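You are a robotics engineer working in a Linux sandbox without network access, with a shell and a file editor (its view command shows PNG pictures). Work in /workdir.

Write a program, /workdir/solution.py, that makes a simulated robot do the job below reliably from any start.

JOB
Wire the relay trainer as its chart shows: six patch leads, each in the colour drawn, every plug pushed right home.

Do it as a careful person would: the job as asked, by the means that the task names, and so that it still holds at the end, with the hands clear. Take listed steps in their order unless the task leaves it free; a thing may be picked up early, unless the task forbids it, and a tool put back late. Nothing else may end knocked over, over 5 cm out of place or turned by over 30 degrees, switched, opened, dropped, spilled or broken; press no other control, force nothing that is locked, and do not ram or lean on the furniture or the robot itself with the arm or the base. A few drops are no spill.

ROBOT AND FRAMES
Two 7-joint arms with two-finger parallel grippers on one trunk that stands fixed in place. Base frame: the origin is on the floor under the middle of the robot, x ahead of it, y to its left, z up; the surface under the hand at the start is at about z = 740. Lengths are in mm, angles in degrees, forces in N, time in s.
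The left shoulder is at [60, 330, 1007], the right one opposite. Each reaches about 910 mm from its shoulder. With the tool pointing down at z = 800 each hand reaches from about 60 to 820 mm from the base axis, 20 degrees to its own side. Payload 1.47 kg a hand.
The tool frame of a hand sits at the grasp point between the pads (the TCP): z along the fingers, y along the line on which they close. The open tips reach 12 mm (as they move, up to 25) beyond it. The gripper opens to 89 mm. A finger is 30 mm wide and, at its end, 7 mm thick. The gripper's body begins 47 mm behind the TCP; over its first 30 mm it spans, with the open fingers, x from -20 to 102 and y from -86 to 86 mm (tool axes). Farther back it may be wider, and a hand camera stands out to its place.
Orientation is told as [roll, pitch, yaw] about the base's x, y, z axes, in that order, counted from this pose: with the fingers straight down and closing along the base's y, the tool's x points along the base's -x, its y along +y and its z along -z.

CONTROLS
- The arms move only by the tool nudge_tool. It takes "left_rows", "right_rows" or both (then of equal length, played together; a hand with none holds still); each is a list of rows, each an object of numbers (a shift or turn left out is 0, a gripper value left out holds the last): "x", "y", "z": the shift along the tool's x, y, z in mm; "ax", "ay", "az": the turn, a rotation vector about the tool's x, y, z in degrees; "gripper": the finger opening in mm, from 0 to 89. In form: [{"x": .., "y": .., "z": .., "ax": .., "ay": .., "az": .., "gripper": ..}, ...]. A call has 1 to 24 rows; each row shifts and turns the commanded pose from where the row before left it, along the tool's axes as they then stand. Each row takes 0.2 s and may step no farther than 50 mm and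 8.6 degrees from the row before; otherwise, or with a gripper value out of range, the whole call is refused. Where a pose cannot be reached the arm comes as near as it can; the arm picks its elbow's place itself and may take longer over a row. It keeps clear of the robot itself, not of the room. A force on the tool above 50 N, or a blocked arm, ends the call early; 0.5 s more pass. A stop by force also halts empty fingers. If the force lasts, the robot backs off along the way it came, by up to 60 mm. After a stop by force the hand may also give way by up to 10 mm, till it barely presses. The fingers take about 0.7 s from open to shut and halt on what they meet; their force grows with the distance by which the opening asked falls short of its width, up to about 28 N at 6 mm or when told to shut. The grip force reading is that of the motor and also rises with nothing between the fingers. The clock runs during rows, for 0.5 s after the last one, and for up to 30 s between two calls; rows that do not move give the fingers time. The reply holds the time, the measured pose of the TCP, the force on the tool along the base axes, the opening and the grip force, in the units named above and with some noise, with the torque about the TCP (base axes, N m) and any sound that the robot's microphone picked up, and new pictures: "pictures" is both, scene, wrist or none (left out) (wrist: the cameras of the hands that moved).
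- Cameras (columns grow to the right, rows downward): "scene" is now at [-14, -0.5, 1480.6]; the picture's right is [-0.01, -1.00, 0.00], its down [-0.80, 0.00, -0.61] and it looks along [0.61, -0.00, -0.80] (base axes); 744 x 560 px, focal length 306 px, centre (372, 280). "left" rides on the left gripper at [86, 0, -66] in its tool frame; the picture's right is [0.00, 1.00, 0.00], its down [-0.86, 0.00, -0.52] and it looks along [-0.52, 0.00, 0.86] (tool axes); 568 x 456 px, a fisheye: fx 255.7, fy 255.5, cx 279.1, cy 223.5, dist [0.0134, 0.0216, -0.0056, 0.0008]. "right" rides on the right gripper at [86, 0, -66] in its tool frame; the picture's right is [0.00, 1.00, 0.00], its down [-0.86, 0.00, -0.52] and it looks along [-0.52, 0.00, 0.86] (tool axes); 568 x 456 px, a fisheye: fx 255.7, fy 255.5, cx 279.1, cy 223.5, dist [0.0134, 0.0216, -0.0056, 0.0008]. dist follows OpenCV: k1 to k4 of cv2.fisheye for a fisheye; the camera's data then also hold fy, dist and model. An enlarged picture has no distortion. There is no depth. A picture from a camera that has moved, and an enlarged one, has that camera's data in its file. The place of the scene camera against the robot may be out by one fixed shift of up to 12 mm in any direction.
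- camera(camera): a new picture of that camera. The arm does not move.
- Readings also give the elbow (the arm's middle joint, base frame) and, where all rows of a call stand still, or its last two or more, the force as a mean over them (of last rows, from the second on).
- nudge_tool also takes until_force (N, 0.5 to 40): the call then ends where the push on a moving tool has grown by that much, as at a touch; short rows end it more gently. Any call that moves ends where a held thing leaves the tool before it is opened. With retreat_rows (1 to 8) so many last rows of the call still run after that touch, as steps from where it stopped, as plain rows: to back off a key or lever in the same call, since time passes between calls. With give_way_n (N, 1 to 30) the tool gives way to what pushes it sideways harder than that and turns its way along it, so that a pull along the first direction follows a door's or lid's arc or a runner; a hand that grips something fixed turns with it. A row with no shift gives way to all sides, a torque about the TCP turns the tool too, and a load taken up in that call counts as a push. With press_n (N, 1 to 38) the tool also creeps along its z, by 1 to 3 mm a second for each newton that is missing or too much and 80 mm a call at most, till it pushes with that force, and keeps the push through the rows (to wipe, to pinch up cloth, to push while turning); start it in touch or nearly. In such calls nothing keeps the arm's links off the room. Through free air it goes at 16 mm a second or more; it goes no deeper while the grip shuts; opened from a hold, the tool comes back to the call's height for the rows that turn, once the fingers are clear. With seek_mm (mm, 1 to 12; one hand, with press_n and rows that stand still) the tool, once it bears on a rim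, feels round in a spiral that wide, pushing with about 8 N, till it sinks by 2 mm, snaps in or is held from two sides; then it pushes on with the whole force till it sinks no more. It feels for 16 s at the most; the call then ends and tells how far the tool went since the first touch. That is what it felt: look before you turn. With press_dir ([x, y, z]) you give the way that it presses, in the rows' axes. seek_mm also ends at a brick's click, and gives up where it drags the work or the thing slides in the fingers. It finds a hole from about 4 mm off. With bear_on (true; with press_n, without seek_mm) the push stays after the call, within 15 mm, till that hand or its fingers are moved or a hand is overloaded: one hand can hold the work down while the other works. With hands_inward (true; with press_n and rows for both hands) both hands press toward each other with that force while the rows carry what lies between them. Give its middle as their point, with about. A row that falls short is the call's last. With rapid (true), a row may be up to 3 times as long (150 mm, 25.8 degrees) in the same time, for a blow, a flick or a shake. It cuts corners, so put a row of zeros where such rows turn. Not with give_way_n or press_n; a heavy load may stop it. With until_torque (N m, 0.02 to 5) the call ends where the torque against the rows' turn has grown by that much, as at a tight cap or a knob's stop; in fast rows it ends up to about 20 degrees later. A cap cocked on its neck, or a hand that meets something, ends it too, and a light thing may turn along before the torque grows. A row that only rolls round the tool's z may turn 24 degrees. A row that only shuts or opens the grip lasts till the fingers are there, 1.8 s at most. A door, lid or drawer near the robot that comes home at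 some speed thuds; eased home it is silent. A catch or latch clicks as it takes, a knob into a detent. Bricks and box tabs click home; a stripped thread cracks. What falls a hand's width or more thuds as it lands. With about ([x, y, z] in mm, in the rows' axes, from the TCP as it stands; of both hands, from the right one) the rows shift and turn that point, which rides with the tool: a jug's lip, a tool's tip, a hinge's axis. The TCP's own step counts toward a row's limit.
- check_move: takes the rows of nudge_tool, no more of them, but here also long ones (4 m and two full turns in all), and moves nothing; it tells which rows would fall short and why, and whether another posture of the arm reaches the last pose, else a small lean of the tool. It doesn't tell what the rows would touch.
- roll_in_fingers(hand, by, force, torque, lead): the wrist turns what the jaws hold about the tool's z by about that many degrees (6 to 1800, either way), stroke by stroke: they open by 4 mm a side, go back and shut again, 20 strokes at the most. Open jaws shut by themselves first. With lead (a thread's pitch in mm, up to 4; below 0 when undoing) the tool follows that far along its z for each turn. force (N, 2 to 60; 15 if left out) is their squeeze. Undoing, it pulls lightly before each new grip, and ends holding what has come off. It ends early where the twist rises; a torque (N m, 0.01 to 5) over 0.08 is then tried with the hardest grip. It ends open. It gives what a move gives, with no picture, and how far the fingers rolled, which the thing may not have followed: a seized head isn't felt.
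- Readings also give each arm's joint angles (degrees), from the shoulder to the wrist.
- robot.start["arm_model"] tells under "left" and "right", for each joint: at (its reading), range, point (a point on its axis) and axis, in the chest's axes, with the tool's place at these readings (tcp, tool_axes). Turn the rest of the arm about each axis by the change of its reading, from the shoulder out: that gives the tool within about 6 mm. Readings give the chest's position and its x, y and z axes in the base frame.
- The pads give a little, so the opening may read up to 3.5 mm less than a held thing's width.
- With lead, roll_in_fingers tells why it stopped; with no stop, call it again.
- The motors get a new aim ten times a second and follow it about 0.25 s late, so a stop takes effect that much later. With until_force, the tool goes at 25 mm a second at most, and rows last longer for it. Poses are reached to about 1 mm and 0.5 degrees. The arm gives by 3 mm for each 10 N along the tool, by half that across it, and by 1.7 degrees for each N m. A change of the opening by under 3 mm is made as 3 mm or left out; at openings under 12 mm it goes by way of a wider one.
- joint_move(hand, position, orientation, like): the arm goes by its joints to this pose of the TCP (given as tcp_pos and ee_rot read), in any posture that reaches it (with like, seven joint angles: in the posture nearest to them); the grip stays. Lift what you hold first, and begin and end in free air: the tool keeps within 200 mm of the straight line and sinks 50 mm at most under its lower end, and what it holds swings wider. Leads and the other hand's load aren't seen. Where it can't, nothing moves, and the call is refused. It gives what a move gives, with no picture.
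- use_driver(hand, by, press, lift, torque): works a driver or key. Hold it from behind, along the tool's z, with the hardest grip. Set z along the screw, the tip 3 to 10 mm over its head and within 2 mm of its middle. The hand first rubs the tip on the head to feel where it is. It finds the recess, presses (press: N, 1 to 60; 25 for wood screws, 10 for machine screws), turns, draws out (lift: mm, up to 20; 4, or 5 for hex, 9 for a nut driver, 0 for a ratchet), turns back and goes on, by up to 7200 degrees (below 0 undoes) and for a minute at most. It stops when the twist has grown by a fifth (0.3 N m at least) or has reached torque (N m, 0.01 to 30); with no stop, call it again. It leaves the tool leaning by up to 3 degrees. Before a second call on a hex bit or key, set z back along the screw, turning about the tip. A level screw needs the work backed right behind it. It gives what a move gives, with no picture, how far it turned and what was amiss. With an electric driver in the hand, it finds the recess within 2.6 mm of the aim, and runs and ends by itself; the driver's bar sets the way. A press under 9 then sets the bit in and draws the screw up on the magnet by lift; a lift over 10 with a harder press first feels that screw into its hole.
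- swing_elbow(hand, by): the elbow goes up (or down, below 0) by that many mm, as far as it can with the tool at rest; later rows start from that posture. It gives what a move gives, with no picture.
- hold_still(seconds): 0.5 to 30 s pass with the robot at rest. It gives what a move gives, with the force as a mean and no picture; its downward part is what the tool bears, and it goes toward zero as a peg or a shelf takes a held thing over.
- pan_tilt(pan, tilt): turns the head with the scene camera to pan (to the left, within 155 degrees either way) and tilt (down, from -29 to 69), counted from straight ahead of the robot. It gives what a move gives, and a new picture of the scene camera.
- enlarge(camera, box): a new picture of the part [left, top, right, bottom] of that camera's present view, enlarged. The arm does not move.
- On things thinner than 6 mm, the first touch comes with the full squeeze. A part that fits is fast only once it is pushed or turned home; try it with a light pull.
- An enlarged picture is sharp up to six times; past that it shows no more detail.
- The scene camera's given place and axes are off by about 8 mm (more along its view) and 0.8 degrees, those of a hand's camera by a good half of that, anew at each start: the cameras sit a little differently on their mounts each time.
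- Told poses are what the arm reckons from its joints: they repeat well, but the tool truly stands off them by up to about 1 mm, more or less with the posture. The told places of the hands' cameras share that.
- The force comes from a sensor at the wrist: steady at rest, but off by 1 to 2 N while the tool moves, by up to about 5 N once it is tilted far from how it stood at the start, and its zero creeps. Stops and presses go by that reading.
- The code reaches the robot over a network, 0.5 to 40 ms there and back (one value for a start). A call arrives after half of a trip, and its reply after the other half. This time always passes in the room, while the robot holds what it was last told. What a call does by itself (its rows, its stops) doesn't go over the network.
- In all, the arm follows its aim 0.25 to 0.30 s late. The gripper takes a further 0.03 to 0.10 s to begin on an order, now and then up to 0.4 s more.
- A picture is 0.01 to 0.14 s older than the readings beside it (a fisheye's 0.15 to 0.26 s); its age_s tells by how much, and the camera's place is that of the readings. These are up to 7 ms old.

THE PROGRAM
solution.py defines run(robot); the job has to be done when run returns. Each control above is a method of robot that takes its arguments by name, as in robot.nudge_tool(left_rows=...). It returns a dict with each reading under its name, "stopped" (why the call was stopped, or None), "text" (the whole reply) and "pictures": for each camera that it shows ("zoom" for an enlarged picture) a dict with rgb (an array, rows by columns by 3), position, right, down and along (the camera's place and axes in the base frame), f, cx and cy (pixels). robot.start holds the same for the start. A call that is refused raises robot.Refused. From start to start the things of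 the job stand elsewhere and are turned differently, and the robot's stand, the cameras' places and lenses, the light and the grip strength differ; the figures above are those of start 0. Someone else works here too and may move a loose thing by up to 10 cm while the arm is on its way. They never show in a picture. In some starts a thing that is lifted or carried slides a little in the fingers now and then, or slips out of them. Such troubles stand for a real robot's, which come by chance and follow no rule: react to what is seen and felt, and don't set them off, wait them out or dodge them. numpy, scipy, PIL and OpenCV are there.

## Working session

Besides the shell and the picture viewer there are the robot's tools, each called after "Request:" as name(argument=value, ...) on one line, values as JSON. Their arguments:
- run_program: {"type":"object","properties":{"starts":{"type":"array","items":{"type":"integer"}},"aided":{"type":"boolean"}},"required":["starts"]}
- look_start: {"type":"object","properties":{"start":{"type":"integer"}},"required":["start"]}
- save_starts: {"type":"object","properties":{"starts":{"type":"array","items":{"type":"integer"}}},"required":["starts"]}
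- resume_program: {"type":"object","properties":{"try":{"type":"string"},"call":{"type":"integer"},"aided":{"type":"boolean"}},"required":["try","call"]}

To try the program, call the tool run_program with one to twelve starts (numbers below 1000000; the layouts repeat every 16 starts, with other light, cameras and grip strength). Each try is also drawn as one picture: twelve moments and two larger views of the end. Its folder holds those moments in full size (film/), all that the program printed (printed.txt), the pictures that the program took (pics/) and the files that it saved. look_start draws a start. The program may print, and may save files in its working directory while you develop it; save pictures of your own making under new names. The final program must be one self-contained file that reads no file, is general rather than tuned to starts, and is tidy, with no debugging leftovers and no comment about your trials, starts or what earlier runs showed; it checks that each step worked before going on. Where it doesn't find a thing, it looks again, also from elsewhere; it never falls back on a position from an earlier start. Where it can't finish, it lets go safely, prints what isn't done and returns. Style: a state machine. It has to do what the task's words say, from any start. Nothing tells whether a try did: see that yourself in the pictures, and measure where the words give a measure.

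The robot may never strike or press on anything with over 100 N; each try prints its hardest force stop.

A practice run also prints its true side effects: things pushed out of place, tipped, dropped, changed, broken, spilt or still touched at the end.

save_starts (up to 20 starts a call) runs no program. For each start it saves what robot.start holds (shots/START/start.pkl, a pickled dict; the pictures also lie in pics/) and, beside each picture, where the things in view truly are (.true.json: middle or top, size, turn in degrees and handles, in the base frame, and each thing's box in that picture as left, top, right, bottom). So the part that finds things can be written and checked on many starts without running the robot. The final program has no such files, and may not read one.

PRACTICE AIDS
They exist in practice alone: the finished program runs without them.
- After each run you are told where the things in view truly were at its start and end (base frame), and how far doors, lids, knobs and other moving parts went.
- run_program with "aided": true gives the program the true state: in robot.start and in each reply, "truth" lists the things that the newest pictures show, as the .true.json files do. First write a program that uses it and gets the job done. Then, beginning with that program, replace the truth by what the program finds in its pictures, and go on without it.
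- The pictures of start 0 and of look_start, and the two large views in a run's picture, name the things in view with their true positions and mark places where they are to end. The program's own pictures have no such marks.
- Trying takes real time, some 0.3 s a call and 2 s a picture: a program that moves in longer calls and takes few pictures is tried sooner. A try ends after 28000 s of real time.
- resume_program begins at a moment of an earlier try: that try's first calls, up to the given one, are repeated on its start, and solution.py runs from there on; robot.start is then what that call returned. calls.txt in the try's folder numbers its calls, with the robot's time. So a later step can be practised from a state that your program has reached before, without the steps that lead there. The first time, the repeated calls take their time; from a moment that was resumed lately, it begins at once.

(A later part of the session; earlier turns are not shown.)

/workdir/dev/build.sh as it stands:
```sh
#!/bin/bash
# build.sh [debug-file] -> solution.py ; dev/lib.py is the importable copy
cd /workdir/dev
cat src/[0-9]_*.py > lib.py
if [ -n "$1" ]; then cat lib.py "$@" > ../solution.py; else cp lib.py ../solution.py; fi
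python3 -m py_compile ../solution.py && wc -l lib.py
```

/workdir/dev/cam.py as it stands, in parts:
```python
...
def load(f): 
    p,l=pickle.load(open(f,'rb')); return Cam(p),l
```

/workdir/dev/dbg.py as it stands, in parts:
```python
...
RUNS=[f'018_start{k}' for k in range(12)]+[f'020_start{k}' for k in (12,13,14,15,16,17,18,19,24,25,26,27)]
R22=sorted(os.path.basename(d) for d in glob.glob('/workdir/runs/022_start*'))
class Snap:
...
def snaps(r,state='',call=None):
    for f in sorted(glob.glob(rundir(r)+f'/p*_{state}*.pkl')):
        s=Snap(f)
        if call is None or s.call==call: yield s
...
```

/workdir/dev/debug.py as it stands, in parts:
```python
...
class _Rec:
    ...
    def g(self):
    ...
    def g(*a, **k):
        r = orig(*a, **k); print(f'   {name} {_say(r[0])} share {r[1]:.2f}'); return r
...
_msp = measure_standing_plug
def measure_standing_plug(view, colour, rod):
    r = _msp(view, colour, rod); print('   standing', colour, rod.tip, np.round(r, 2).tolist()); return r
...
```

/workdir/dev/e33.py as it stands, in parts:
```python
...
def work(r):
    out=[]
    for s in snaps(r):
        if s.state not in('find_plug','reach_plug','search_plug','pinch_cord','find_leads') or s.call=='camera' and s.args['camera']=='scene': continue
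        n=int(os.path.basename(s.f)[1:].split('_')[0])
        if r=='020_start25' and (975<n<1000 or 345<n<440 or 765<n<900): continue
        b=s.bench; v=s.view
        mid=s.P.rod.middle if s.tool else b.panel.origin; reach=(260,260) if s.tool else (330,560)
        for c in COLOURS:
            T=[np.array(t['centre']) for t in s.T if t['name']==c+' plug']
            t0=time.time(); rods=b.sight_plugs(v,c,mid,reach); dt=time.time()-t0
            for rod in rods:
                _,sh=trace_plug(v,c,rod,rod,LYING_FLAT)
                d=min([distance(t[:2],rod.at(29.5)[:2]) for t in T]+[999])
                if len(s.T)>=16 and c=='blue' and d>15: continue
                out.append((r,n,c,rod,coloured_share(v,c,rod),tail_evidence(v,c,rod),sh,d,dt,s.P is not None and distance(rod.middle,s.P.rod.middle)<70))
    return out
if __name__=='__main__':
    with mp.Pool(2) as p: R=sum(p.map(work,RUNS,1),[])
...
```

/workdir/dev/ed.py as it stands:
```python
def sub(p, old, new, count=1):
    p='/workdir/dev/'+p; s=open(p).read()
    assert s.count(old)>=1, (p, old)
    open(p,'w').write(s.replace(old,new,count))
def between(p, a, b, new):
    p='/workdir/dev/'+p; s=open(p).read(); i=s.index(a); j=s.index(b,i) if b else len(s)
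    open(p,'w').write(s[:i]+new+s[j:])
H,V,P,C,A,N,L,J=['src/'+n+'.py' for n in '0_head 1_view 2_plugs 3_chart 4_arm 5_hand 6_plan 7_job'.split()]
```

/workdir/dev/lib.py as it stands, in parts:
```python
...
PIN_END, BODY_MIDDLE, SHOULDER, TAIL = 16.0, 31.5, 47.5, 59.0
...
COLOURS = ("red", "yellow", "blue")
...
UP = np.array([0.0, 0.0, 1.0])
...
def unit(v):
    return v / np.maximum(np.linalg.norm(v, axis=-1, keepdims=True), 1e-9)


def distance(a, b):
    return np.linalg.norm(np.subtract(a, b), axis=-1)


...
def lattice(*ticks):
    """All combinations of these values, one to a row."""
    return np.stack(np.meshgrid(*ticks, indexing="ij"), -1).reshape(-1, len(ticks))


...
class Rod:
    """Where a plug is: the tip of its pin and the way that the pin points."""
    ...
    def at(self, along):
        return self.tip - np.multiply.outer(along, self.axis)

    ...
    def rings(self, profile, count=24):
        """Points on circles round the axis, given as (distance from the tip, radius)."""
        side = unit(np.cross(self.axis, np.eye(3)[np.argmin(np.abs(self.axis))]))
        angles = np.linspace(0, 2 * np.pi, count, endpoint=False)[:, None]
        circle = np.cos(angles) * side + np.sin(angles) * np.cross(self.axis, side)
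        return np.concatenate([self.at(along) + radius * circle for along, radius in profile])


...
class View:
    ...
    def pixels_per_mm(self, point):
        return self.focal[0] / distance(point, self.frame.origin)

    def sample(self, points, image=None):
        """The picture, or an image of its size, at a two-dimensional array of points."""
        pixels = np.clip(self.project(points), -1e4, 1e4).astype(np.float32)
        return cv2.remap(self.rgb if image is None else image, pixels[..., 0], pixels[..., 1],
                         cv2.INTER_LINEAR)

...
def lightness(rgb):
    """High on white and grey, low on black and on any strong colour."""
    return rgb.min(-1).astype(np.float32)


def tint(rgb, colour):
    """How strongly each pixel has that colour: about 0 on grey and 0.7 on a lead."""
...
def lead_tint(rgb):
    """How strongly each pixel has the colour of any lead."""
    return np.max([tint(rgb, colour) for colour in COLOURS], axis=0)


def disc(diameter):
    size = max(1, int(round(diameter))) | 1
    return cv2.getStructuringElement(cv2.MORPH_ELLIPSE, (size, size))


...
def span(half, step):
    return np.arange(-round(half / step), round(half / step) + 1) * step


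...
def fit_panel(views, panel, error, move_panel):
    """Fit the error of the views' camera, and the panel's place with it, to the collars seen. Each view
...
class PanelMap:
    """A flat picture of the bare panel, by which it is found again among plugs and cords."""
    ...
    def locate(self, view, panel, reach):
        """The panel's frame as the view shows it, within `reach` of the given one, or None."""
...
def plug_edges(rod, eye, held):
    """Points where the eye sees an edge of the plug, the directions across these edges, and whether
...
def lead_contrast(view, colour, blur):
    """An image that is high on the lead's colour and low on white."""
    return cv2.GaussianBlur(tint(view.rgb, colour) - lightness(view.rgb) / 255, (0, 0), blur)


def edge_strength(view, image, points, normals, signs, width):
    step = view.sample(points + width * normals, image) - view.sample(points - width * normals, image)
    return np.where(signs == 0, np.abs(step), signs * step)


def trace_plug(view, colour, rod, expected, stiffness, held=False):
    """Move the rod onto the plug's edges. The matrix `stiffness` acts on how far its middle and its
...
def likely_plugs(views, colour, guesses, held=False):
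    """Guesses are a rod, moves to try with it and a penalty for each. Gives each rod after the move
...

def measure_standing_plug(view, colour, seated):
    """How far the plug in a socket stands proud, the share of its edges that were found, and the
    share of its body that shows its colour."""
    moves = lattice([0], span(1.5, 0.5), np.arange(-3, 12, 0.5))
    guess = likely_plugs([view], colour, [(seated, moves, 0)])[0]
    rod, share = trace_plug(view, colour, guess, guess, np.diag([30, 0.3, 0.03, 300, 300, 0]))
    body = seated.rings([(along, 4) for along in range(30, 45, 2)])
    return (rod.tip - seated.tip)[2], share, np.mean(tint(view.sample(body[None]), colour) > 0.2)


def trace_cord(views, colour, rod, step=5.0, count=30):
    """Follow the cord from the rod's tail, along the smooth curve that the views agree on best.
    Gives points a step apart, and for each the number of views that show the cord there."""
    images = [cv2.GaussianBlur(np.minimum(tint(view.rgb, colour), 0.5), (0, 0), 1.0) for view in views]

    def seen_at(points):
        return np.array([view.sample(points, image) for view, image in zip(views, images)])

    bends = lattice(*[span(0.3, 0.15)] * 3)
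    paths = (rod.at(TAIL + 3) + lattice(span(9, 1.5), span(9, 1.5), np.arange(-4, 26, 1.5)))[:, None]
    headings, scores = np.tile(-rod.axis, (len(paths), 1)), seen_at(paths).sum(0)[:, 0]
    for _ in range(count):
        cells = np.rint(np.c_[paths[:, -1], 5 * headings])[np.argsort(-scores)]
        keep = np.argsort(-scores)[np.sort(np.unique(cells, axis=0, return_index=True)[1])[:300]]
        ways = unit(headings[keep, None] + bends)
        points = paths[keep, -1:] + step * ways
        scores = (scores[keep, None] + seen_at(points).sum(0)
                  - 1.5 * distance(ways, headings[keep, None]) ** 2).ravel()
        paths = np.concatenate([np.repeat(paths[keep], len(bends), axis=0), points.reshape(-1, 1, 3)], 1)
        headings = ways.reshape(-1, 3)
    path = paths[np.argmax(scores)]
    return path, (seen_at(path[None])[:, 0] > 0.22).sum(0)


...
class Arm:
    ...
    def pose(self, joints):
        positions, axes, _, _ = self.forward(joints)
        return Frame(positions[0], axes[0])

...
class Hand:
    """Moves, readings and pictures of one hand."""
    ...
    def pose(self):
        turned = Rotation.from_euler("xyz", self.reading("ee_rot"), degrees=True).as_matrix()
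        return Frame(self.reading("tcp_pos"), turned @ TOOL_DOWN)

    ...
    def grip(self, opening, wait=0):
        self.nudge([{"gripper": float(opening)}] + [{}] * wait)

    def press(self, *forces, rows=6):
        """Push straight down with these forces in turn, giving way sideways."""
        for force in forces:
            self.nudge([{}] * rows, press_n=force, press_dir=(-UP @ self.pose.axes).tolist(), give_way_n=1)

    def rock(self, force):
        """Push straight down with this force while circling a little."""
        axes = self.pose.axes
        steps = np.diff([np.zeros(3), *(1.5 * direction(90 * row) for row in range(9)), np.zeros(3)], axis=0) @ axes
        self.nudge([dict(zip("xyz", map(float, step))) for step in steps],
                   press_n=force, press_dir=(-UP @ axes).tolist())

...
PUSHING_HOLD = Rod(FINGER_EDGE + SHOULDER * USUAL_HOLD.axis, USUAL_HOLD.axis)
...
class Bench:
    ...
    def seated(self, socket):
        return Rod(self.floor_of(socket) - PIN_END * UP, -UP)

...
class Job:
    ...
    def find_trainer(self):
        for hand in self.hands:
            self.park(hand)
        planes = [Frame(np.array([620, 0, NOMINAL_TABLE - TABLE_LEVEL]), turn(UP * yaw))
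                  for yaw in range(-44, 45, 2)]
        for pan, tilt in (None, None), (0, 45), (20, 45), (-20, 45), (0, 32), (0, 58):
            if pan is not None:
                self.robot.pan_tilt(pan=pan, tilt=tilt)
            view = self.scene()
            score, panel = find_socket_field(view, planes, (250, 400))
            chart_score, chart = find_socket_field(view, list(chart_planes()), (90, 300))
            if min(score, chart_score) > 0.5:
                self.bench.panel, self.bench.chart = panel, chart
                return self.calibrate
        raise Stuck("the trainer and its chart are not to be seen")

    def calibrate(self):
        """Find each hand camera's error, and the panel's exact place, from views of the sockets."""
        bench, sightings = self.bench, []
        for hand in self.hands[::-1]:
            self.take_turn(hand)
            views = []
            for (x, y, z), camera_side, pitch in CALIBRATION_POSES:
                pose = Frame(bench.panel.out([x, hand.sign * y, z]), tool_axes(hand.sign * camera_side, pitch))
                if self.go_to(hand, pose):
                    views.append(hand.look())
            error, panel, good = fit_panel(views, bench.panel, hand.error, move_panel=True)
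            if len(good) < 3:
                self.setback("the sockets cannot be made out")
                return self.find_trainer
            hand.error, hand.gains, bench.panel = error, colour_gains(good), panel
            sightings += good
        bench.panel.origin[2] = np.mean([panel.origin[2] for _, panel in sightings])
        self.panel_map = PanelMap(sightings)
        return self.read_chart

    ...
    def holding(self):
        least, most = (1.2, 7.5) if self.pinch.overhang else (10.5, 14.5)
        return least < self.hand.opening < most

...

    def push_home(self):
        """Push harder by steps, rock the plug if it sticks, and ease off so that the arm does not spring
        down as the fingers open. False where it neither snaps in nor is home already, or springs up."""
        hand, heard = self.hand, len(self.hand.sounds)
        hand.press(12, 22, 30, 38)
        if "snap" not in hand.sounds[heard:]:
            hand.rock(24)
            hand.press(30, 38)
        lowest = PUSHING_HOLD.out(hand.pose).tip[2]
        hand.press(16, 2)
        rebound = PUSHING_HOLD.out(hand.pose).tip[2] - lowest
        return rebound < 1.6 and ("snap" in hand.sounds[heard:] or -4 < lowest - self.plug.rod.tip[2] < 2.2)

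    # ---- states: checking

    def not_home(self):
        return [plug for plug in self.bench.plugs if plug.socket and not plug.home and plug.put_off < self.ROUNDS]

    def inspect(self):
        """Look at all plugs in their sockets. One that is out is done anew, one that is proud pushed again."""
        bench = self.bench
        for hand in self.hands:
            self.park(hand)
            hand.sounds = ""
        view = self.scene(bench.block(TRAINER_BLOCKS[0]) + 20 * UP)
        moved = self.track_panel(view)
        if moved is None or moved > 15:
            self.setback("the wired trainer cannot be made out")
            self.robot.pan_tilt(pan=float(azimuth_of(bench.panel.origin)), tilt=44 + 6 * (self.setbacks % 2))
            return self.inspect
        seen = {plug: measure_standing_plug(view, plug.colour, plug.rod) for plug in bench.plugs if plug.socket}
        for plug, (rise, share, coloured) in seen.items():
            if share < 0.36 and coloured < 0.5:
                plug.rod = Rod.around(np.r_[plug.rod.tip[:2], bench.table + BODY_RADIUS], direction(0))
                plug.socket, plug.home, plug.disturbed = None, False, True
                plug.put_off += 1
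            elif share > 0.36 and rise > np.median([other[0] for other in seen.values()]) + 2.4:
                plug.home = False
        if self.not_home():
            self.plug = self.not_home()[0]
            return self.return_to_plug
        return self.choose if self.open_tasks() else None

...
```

View /workdir/v/m.png

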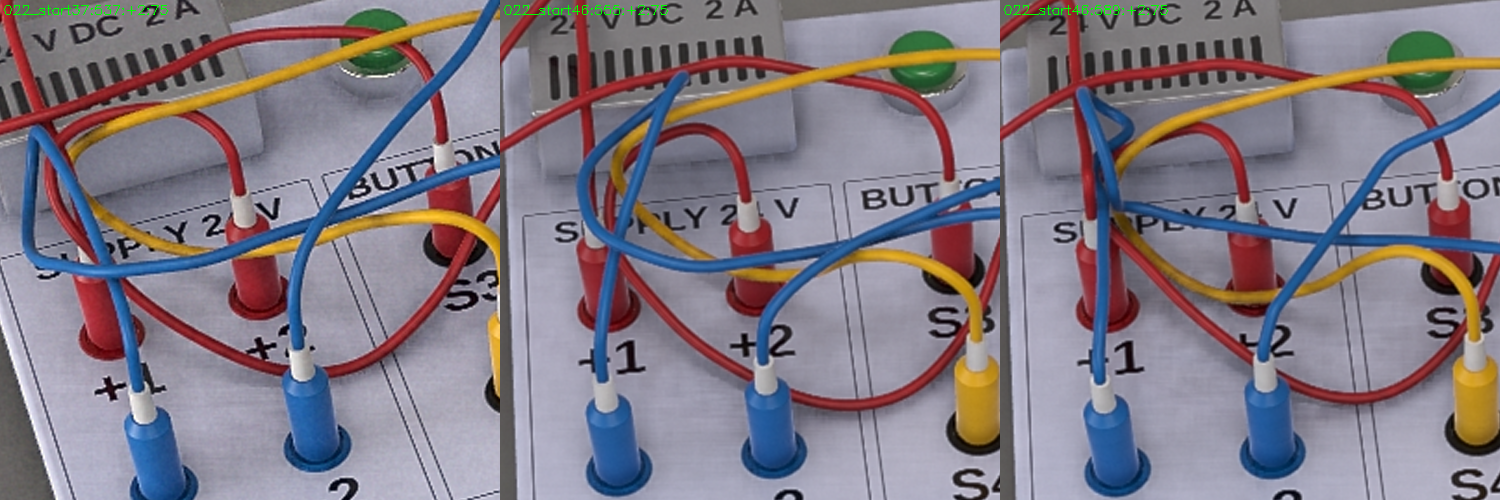

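```bash
cd /workdir/dev; cat > e39.py <<'EOF'
from fake import *
import multiprocessing as mp
RISES=np.arange(-3,12,0.5)
def profile(view,colour,seated):
    image=lead_contrast(view,colour,max(0.3*view.pixels_per_mm(seated.middle),0.6))
    other=np.max([tint(view.rgb,c) for c in COLOURS if c!=colour],axis=0)>0.22
    other=cv2.dilate(other.astype(np.uint8),disc(2.4*view.pixels_per_mm(seated.middle)))
    points,normals,signs=plug_edges(seated,view.frame.origin,False)
    along=(seated.tip-points)@seated.axis
    moves=lattice([0],span(1.5,0.5),RISES)
    st=edge_strength(view,image,points+moves[:,None],normals,signs,max(0.45,0.9/view.pixels_per_mm(seated.middle)))
    hid=view.sample(points+moves[:,None],other)>0
    # sleeve whiteness / own colour along the front of the plug
    near=unit((view.frame.origin-seated.middle)*[1,1,0]); side=np.cross(near,UP)
    pts=seated.at(np.arange(40,70,0.5))[:,None]+3.2*near+np.outer(span(1.5,0.75),side)
    px=view.sample(pts)
    return st.reshape(7,len(RISES),-1),hid.reshape(7,len(RISES),-1),along,signs,tint(px,colour),lead_tint(px),lightness(px)
def work(r):
    out=[]
    for s in snaps(r,'inspect','enlarge'):
        b=s.bench; n=int(os.path.basename(s.f)[1:4].strip('_'))
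        if r=='020_start25': continue
        _,_,good=fit_panel([x.view for x in snaps(r,'calibrate') if x.args['camera']=='left'],next(snaps(r,'read_chart')).bench.panel,s.errors['left'],True)
        new=PanelMap(good).locate(s.view,b.panel,8)
        if new is None: print('no panel',r,n); continue
        b.panel=new
        for p in b.plugs:
            if p.socket:
                rod=b.seated(p.socket); T=[t for t in s.T if t['name'].endswith('plug') and distance(t['centre'][:2],rod.tip[:2])<8]
                out.append((r,n,p.socket,p.colour,T[0]['centre'][2]-799 if T else 0,rod,s.f))
    return out
if __name__=='__main__':
    with mp.Pool(2) as p: R=sum(p.map(work,RUNS+R22,1),[])
    pickle.dump(R,open('/tmp/stand.pkl','wb')); print(len(R),[(x[0],x[2],x[4]) for x in R if x[4]])
EOF
time python e39.py
```

```text
557 [('018_start1', 'S4', 1.0), ('018_start1', '-1', 1.0), ('018_start2', 'A2', 1.0), ('018_start3', 'A1', 3.0), ('018_start4', 'S4', 1.0), ('018_start7', '+2', 1.0), ('018_start11', '+1', 1.0), ('018_start11', 'A2', 2.0), ('020_start17', 'A1', 2.0), ('020_start17', 'A1', 2.0), ('020_start17', 'A1', 2.0)]
real	0m19.242s
user	0m31.936s
sys	0m1.897s
```

```bash
cd /workdir/dev; cat > e40.py <<'EOF'
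from fake import *
import multiprocessing as mp
def new(view, colour, seated):
    """rise, clearness: from the run of colours up the plug's front"""
    near=unit((view.frame.origin-seated.middle)*[1,1,0])
    rises=np.arange(-6,12,0.25)
    al=np.arange(-7,7.1,0.25)
    pts=seated.at(SHOULDER+0.6+np.arange(-13,19.01,0.25))[:,None]+3.3*near+np.outer(span(1.5,0.75),np.cross(near,UP))
    px=view.sample(pts)
    own=np.clip(tint(px,colour)/0.45,0,1).mean(1)
    white=((lead_tint(px)<0.15)&(lightness(px)>110)).mean(1)
    n=16
    sc=np.array([own[i-n:i].mean()+white[i:i+n].mean() for i in range(28,28+len(rises))])
    return rises[sc.argmax()],sc.max()
def work(g):
    s=Snap(g[0][6]); out=[]
    for r,n,sock,c,z,rod,f in g:
        out.append([*new(s.view,c,rod),*measure_standing_plug(s.view,c,rod),z])
    A=np.array(out); A[:,0]-=np.median(A[:,0]); A[:,2]-=np.median(A[:,2])
    return [(x[:3],a) for x,a in zip(g,A)]
if __name__=='__main__':
    R=pickle.load(open('/tmp/stand.pkl','rb')); G={}
    for x in R: G.setdefault(x[6],[]).append(x)
    with mp.Pool(2) as p: O=sum(p.map(work,list(G.values())),[])
    A=np.array([a for _,a in O]); print('score',np.percentile(A[:,1],[0,1,2,5,10,25,50,90]))
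    for k,a in O:
        if abs(a[0]-a[5])>0.9 or abs(a[2]-a[5])>1.2 or a[5]>0 or a[1]<1.5: print(k,a)
EOF
time python e40.py
```

```text
score [0.27 0.93 1.   1.04 1.42 1.83 1.88 1.91]
('018_start0', 479, 'X2') [1.25 1.76 0.65 0.51 0.94 0.  ]
('018_start1', 529, 'S3') [6.62 1.07 0.5  0.46 0.44 0.  ]
('018_start1', 529, '+1') [7.12 1.02 0.17 0.5  0.5  0.  ]
('018_start1', 529, 'S4') [1.38 1.83 1.61 0.68 0.92 1.  ]
('018_start1', 529, 'X1') [ 5.62  1.81 -0.63  0.52  0.6   0.  ]
('018_start1', 529, '-1') [0.88 1.88 1.02 0.55 0.92 1.  ]
('018_start2', 443, 'S3') [ 0.    1.08 -0.04  0.5   0.45  0.  ]
('018_start2', 443, '+1') [7.75 1.01 0.01 0.53 0.54 0.  ]
('018_start2', 443, 'X1') [ 1.5   1.13 -0.01  0.62  0.54  0.  ]
('018_start2', 443, 'A2') [1.75 1.9  1.67 0.56 0.95 1.  ]
('018_start3', 444, '11') [ 0.38  1.88 -1.94  0.57  0.74  0.  ]
('018_start3', 444, 'A1') [3.12 1.82 3.27 0.54 0.97 3.  ]
('018_start3', 444, '14') [2.38 1.68 0.07 0.56 0.62 0.  ]
('018_start4', 461, 'S4') [1.75 1.81 1.62 0.58 0.95 1.  ]
('018_start4', 461, 'A1') [2.   1.11 0.01 0.63 0.55 0.  ]
('018_start5', 483, '+2') [ 0.25  1.9  -1.7   0.46  0.93  0.  ]
('018_start5', 483, 'X1') [-5.25  1.07  0.31  0.51  0.81  0.  ]
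('018_start6', 479, 'S3') [0.88 1.26 0.06 0.67 0.49 0.  ]
('018_start6', 479, '11') [7.88 1.01 0.62 0.46 0.38 0.  ]
('018_start6', 479, 'A1') [1.88 1.   0.23 0.43 0.43 0.  ]
('018_start6', 479, 'X1') [ 2.62  1.07 -0.37  0.51  0.63  0.  ]
('018_start7', 468, '+1') [8.   0.82 0.08 0.51 0.59 0.  ]
('018_start7', 468, '+2') [1.25 1.89 1.19 0.57 0.94 1.  ]
('018_start9', 475, '+1') [7.75 0.94 0.   0.46 0.61 0.  ]
('018_start9', 475, '-2') [4.25 1.9  0.28 0.5  0.98 0.  ]
('018_start10', 421, '11') [ 7.5   1.02 -1.35  0.48  0.72  0.  ]
('018_start10', 421, 'A1') [4.75 1.63 1.04 0.51 0.92 0.  ]
('018_start11', 671, '+1') [8.   1.41 7.32 0.43 0.99 1.  ]
('018_start11', 671, 'A2') [0.75 1.93 0.66 0.71 0.95 2.  ]
('020_start12', 504, '11') [ 8.25  1.   -1.04  0.55  0.8   0.  ]
('020_start12', 504, 'A2') [2.75 1.73 0.43 0.46 0.93 0.  ]
('020_start13', 512, '+1') [ 0.    1.42 -0.13  0.59  0.5   0.  ]
('020_start13', 512, 'A1') [-1.25  1.29  0.18  0.51  0.77  0.  ]
('020_start14', 535, '+1') [ 6.75  1.25 -0.37  0.48  0.98  0.  ]
('020_start14', 535, 'S3') [7.75 0.95 0.17 0.51 0.53 0.  ]
('020_start14', 535, 'S4') [ 8.    0.9  -0.05  0.53  0.57  0.  ]
('020_start17', 515, 'S3') [-3.    1.2  -0.99  0.38  0.87  0.  ]
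('020_start17', 515, 'A1') [3.75 1.82 4.08 0.52 0.98 2.  ]
('020_start17', 538, 'A1') [3.   1.83 3.08 0.51 0.97 2.  ]
('020_start17', 561, 'S4') [ 0.    1.84 -1.63  0.42  0.9   0.  ]
('020_start17', 561, 'A1') [3.   1.82 3.16 0.54 0.97 2.  ]
('020_start18', 504, 'A1') [-0.25  1.5  -0.    0.49  0.58  0.  ]
('020_start18', 504, 'S4') [0.   1.89 6.48 0.49 0.91 0.  ]
('020_start18', 526, 'S4') [-0.25  1.31 -0.07  0.49  0.54  0.  ]
('020_start24', 506, 'A2') [1.5  1.75 0.03 0.46 0.93 0.  ]
('020_start26', 497, '11') [5.62 1.02 0.25 0.5  0.6  0.  ]
('020_start26', 497, '14') [1.62 1.82 0.2  0.51 0.94 0.  ]
('020_start27', 538, '+1') [-0.5   1.19  8.04  0.35  0.55  0.  ]
('022_start34', 538, '11') [-2.    1.32 -0.03  0.52  0.93  0.  ]
('022_start36', 539, '+1') [ 0.    1.38 -0.09  0.5   0.5   0.  ]
('022_start37', 537, '+1') [-5.25  0.98  8.24  0.42  0.49  0.  ]
('022_start37', 537, 'S3') [ 7.5   1.05 -0.2   0.47  0.64  0.  ]
('022_start37', 561, '+1') [ 0.5   0.56 -2.04  0.4   0.52  0.  ]
('022_start37', 561, '+2') [-2.25  1.23  0.27  0.42  0.82  0.  ]
('022_start37', 585, '+1') [-1.5   0.27 -1.96  0.36  0.57  0.  ]
('022_start37', 585, '+2') [-3.25  1.02  0.22  0.38  0.78  0.  ]
('022_start38', 525, '11') [ 3.    1.04 -1.47  0.51  0.61  0.  ]
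('022_start38', 525, '+2') [2.   1.1  0.11 0.54 0.58 0.  ]
('022_start40', 528, '-2') [-1.    1.89 -0.67  0.64  0.89  0.  ]
('022_start41', 548, '14') [8.25 0.6  1.09 0.46 0.59 0.  ]
('022_start41', 548, 'A2') [2.75 1.84 0.46 0.58 0.96 0.  ]
('022_start45', 542, 'X1') [7.5  1.   0.07 0.51 0.71 0.  ]
('022_start46', 555, '+1') [-0.25  1.73  6.85  0.41  0.53  0.  ]
('022_start46', 555, 'S3') [8.   1.   6.85 0.47 0.49 0.  ]
('022_start46', 555, 'X1') [3.25 1.   0.09 0.62 0.62 0.  ]
('022_start46', 579, '+1') [-0.12  1.05 -0.11  0.52  0.51  0.  ]
('022_start46', 579, 'S3') [1.88 1.11 0.32 0.49 0.4  0.  ]
('022_start46', 579, '+2') [8.12 1.   4.8  0.4  0.79 0.  ]
('022_start46', 579, 'X1') [0.12 1.   0.04 0.57 0.62 0.  ]
('022_start46', 589, '+1') [-0.5   0.93  6.73  0.42  0.54  0.  ]
('022_start46', 589, '+2') [-5.75  1.    6.68  0.49  0.78  0.  ]
('022_start46', 589, 'X1') [ 3.5   1.02 -0.36  0.64  0.6   0.  ]
('022_start46', 589, '-2') [1.   1.88 1.07 0.53 0.93 0.  ]
('022_start46', 613, '+1') [-0.88  1.49 -0.51  0.59  0.46  0.  ]
('022_start46', 613, '+2') [2.38 1.08 0.3  0.55 0.57 0.  ]
('022_start46', 613, 'X1') [ 2.12  1.01 -0.05  0.61  0.59  0.  ]
('022_start46', 623, '+2') [2.5  1.07 0.08 0.64 0.57 0.  ]
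('022_start46', 623, 'X1') [ 3.    1.05 -0.    0.57  0.58  0.  ]
('022_start46', 623, '-2') [1.   1.87 1.07 0.55 0.93 0.  ]
('022_start46', 647, '+1') [-0.25  1.38  0.04  0.52  0.48  0.  ]
('022_start46', 647, '+2') [7.25 1.   6.1  0.53 0.69 0.  ]
('022_start46', 647, 'X1') [2.   1.2  0.18 0.6  0.57 0.  ]
('022_start46', 671, '+1') [-0.12  1.41  0.03  0.57  0.47  0.  ]
('022_start46', 671, '+2') [1.12 1.   0.14 0.6  0.6  0.  ]
('022_start46', 671, 'X1') [1.88 1.24 0.06 0.64 0.59 0.  ]
('022_start57', 555, 'S3') [-3.    1.12 -0.74  0.59  0.87  0.  ]
real	0m25.207s
user	0m49.559s
sys	0m0.203s
```

```bash
cd /workdir/dev; cat > m10.py <<'EOF'
from ed import *
between(P,'def measure_standing_plug(','def trace_cord(','''def measure_standing_plug(view, colour, seated):
    """How far the plug in a socket stands proud, or NaN where cords hide its shoulder, and whether
    it is there at all."""
    moves = lattice([0], span(1.5, 0.5), np.arange(-3, 12, 0.5))
    guess = likely_plugs([view], colour, [(seated, moves, 0)])[0]
    rod, share = trace_plug(view, colour, guess, guess, np.diag([30, 0.3, 0.03, 300, 300, 0]))
    front = unit((view.frame.origin - rod.middle) * [1, 1, 0])
    strip = 3.3 * front + np.outer(span(1.5, 0.75), np.cross(front, UP))
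    shoulder, sleeve = (view.sample(rod.at(start + np.arange(0, 3.1, 0.5))[:, None] + strip) for start in (44, 49.5))
    clear = np.mean(tint(shoulder, colour) > 0.3) > 0.7 and np.mean(lightness(sleeve) > 110) > 0.7
    body = view.sample(seated.rings([(along, 4) for along in range(30, 45, 2)])[None])
    there = share > 0.36 or np.mean(tint(body, colour) > 0.2) > 0.3
    return (rod.tip - seated.tip)[2] if clear else np.nan, there


''')
sub(J,'''        for plug, (rise, share, coloured) in seen.items():
            if share < 0.36 and coloured < 0.5:
''','''        usual = np.median([rise for rise, _ in seen.values() if np.isfinite(rise)] or [0])
        for plug, (rise, there) in seen.items():
            if not there:
''')
sub(J,'''            elif share > 0.36 and rise > np.median([other[0] for other in seen.values()]) + 2.4:
''','''            elif rise > usual + 2:
''')
between(J,'    def push_home(self):','    # ---- states: checking','''    def push_home(self):
        """Push harder by steps, rock the plug if it sticks, and ease off so that the arm does not spring
        down as the fingers open. False where it neither snaps in nor is home already."""
        hand, heard = self.hand, len(self.hand.sounds)
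        hand.press(12, 22, 30, 38)
        if "snap" not in hand.sounds[heard:]:
            hand.rock(24)
            hand.press(30, 38)
        proud = (PUSHING_HOLD.out(hand.pose).tip - self.plug.rod.tip)[2]
        hand.press(16, 2)
        return "snap" in hand.sounds[heard:] or -4 < proud < 2.2

''')
EOF
python m10.py; ./build.sh debug.py; cat > e41.py <<'EOF'
from fake import *
import multiprocessing as mp
def work(g):
    s=Snap(g[0][6]); out=[]; emp=[]
    for r,n,sock,c,z,rod,f in g:
        out.append([*measure_standing_plug(s.view,c,rod),measure_standing_plug(s.view,c,Rod(rod.tip-4*UP,rod.axis))[0],z])
    A=np.array(out,float); m=np.nanmedian(A[:,0]); A[:,[0,2]]-=m
    return [(x[:3],a) for x,a in zip(g,A)]
if __name__=='__main__':
    R=pickle.load(open('/tmp/stand.pkl','rb')); G={}
    for x in R: G.setdefault(x[6],[]).append(x)
    with mp.Pool(2) as p: O=sum(p.map(work,list(G.values())),[])
    A=np.array([a for _,a in O]); print('hidden',np.isnan(A[:,0]).mean(),'absent',(A[:,1]==0).sum(),'4mm caught',(A[:,2]>2).mean())
    for k,a in O:
        if a[0]>1.2 or a[3]>0: print(k,a)
    # empty sockets: pretend that socket 12 holds a plug
    E=[]
    for g in G.values():
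        s=Snap(g[0][6]); rods={x[2]:x[5] for x in g}
        if '11' in rods and 'A1' in rods and 'A2' in rods:
            rod=Rod(rods['11'].tip+rods['A2'].tip-rods['A1'].tip,-UP)
            E+=[measure_standing_plug(s.view,c,rod)[1] for c in COLOURS]
    print('empty seen as there',sum(E),len(E))
EOF
time python e41.py; cat ../runs/022_start*/log.txt | python -c "
import sys,re,numpy as np
z=None;R=[]
for l in sys.stdin:
    m=re.search(r'\[[-\d.]+, [-\d.]+, ([\d.]+)\] F.*press_n.: (\d+)',l)
    if m:
        if m[2]=='38': z=float(m[1])
        if m[2]=='2': R.append(float(m[1])-z)
print(np.percentile(R,[0,5,50,90,95,100]).round(1),len(R))"
```

```text
2082 lib.py
hidden 0.12746858168761221 absent 0 4mm caught 0.8671454219030521
('018_start1', 529, 'S4') [1.65 1.   5.65 1.  ]
('018_start1', 529, '-1') [1.05 1.   5.05 1.  ]
('018_start2', 443, 'A2') [1.66 1.   5.66 1.  ]
('018_start3', 444, 'A1') [3.18 1.   7.18 3.  ]
('018_start4', 461, 'S4') [1.63 1.   5.63 1.  ]
('018_start7', 468, '+2') [1.23 1.   5.23 1.  ]
('018_start11', 671, '+1') [nan  1. nan  1.]
('018_start11', 671, 'A2') [0.7 1.  4.7 2. ]
('020_start17', 515, 'A1') [4.07 1.   8.07 2.  ]
('020_start17', 538, 'A1') [3.08 1.   7.08 2.  ]
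('020_start17', 561, 'A1') [3.16 1.   7.16 2.  ]
empty seen as there 4 138
[-0.5 -0.1  0.   0.1  0.2  3.8] 150
real	0m58.604s
user	1m43.895s
sys	0m0.451s
```

```bash
cd /workdir/dev; python - <<'EOF'
from ed import *
sub(J,'rise > usual + 2:','rise > usual + 1.4:')
EOF
cat > drop.py <<'EOF'

# ---- practice only: let the plug fall now and then, to exercise the recovery
import os as _os, re as _re
_rng = np.random.default_rng(int(_re.findall(r'\d+', _os.getcwd())[-1]) + 1000)
_move = Hand.move
_count = dict(n=0, at=sorted(_rng.choice(62, 2, replace=False).tolist()))
def _dropping(self, control, **k):
    r = _move(self, control, **k); R = self.robot; j = R.job
    if j.held and self is j.hand and R.state in ('pinch_plug', 'hoist', 'carry') and j.holding() and not _count.get('busy'):
        _count['n'] += 1
        if _count['n'] - 1 in _count['at']:
            _count['busy'] = True; print('  !! DROP in', R.state, j.plug.colour, j.socket, 'mate', j.plug.mate.socket, self.pose.origin)
            self.grip(30, wait=2); self.grip(0, wait=2); _count['busy'] = False
    return r
Hand.move = _dropping
EOF
./build.sh debug.py drop.py; grep -c . ../runs/022_start33/log.txt; python - <<'EOF'
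import re
st=None;n=0
for l in open('/workdir/runs/022_start33/log.txt'):
    if l.startswith('> '): st=l.split()[1]
    if st in('pinch_plug','hoist','carry') and ' w12' in l: n+=1
print(n)
EOF
grep -n "cwd\|getcwd" ../runs/022_start33/printed.txt
```

```text
2082 lib.py
644
82
```

```bash
cd /workdir/dev; python - <<'EOF'
s=open('drop.py').read()
s=s.replace("import os as _os, re as _re\n","").replace("np.random.default_rng(int(_re.findall(r'\\d+', _os.getcwd())[-1]) + 1000)","np.random.default_rng()").replace("choice(62, 2","choice(70, 2")
open('drop.py','w').write(s)
EOF
./build.sh debug.py drop.py; tail -16 ../solution.py; rm -rf src_023; cp -r src src_023
```

```text
2082 lib.py
    return r
Job.go_to = _go_to

# ---- practice only: let the plug fall now and then, to exercise the recovery
_rng = np.random.default_rng()
_move = Hand.move
_count = dict(n=0, at=sorted(_rng.choice(70, 2, replace=False).tolist()))
def _dropping(self, control, **k):
    r = _move(self, control, **k); R = self.robot; j = R.job
    if j.held and self is j.hand and R.state in ('pinch_plug', 'hoist', 'carry') and j.holding() and not _count.get('busy'):
        _count['n'] += 1
        if _count['n'] - 1 in _count['at']:
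            _count['busy'] = True; print('  !! DROP in', R.state, j.plug.colour, j.socket, 'mate', j.plug.mate.socket, self.pose.origin)
            self.grip(30, wait=2); self.grip(0, wait=2); _count['busy'] = False
    return r
Hand.move = _dropping
```

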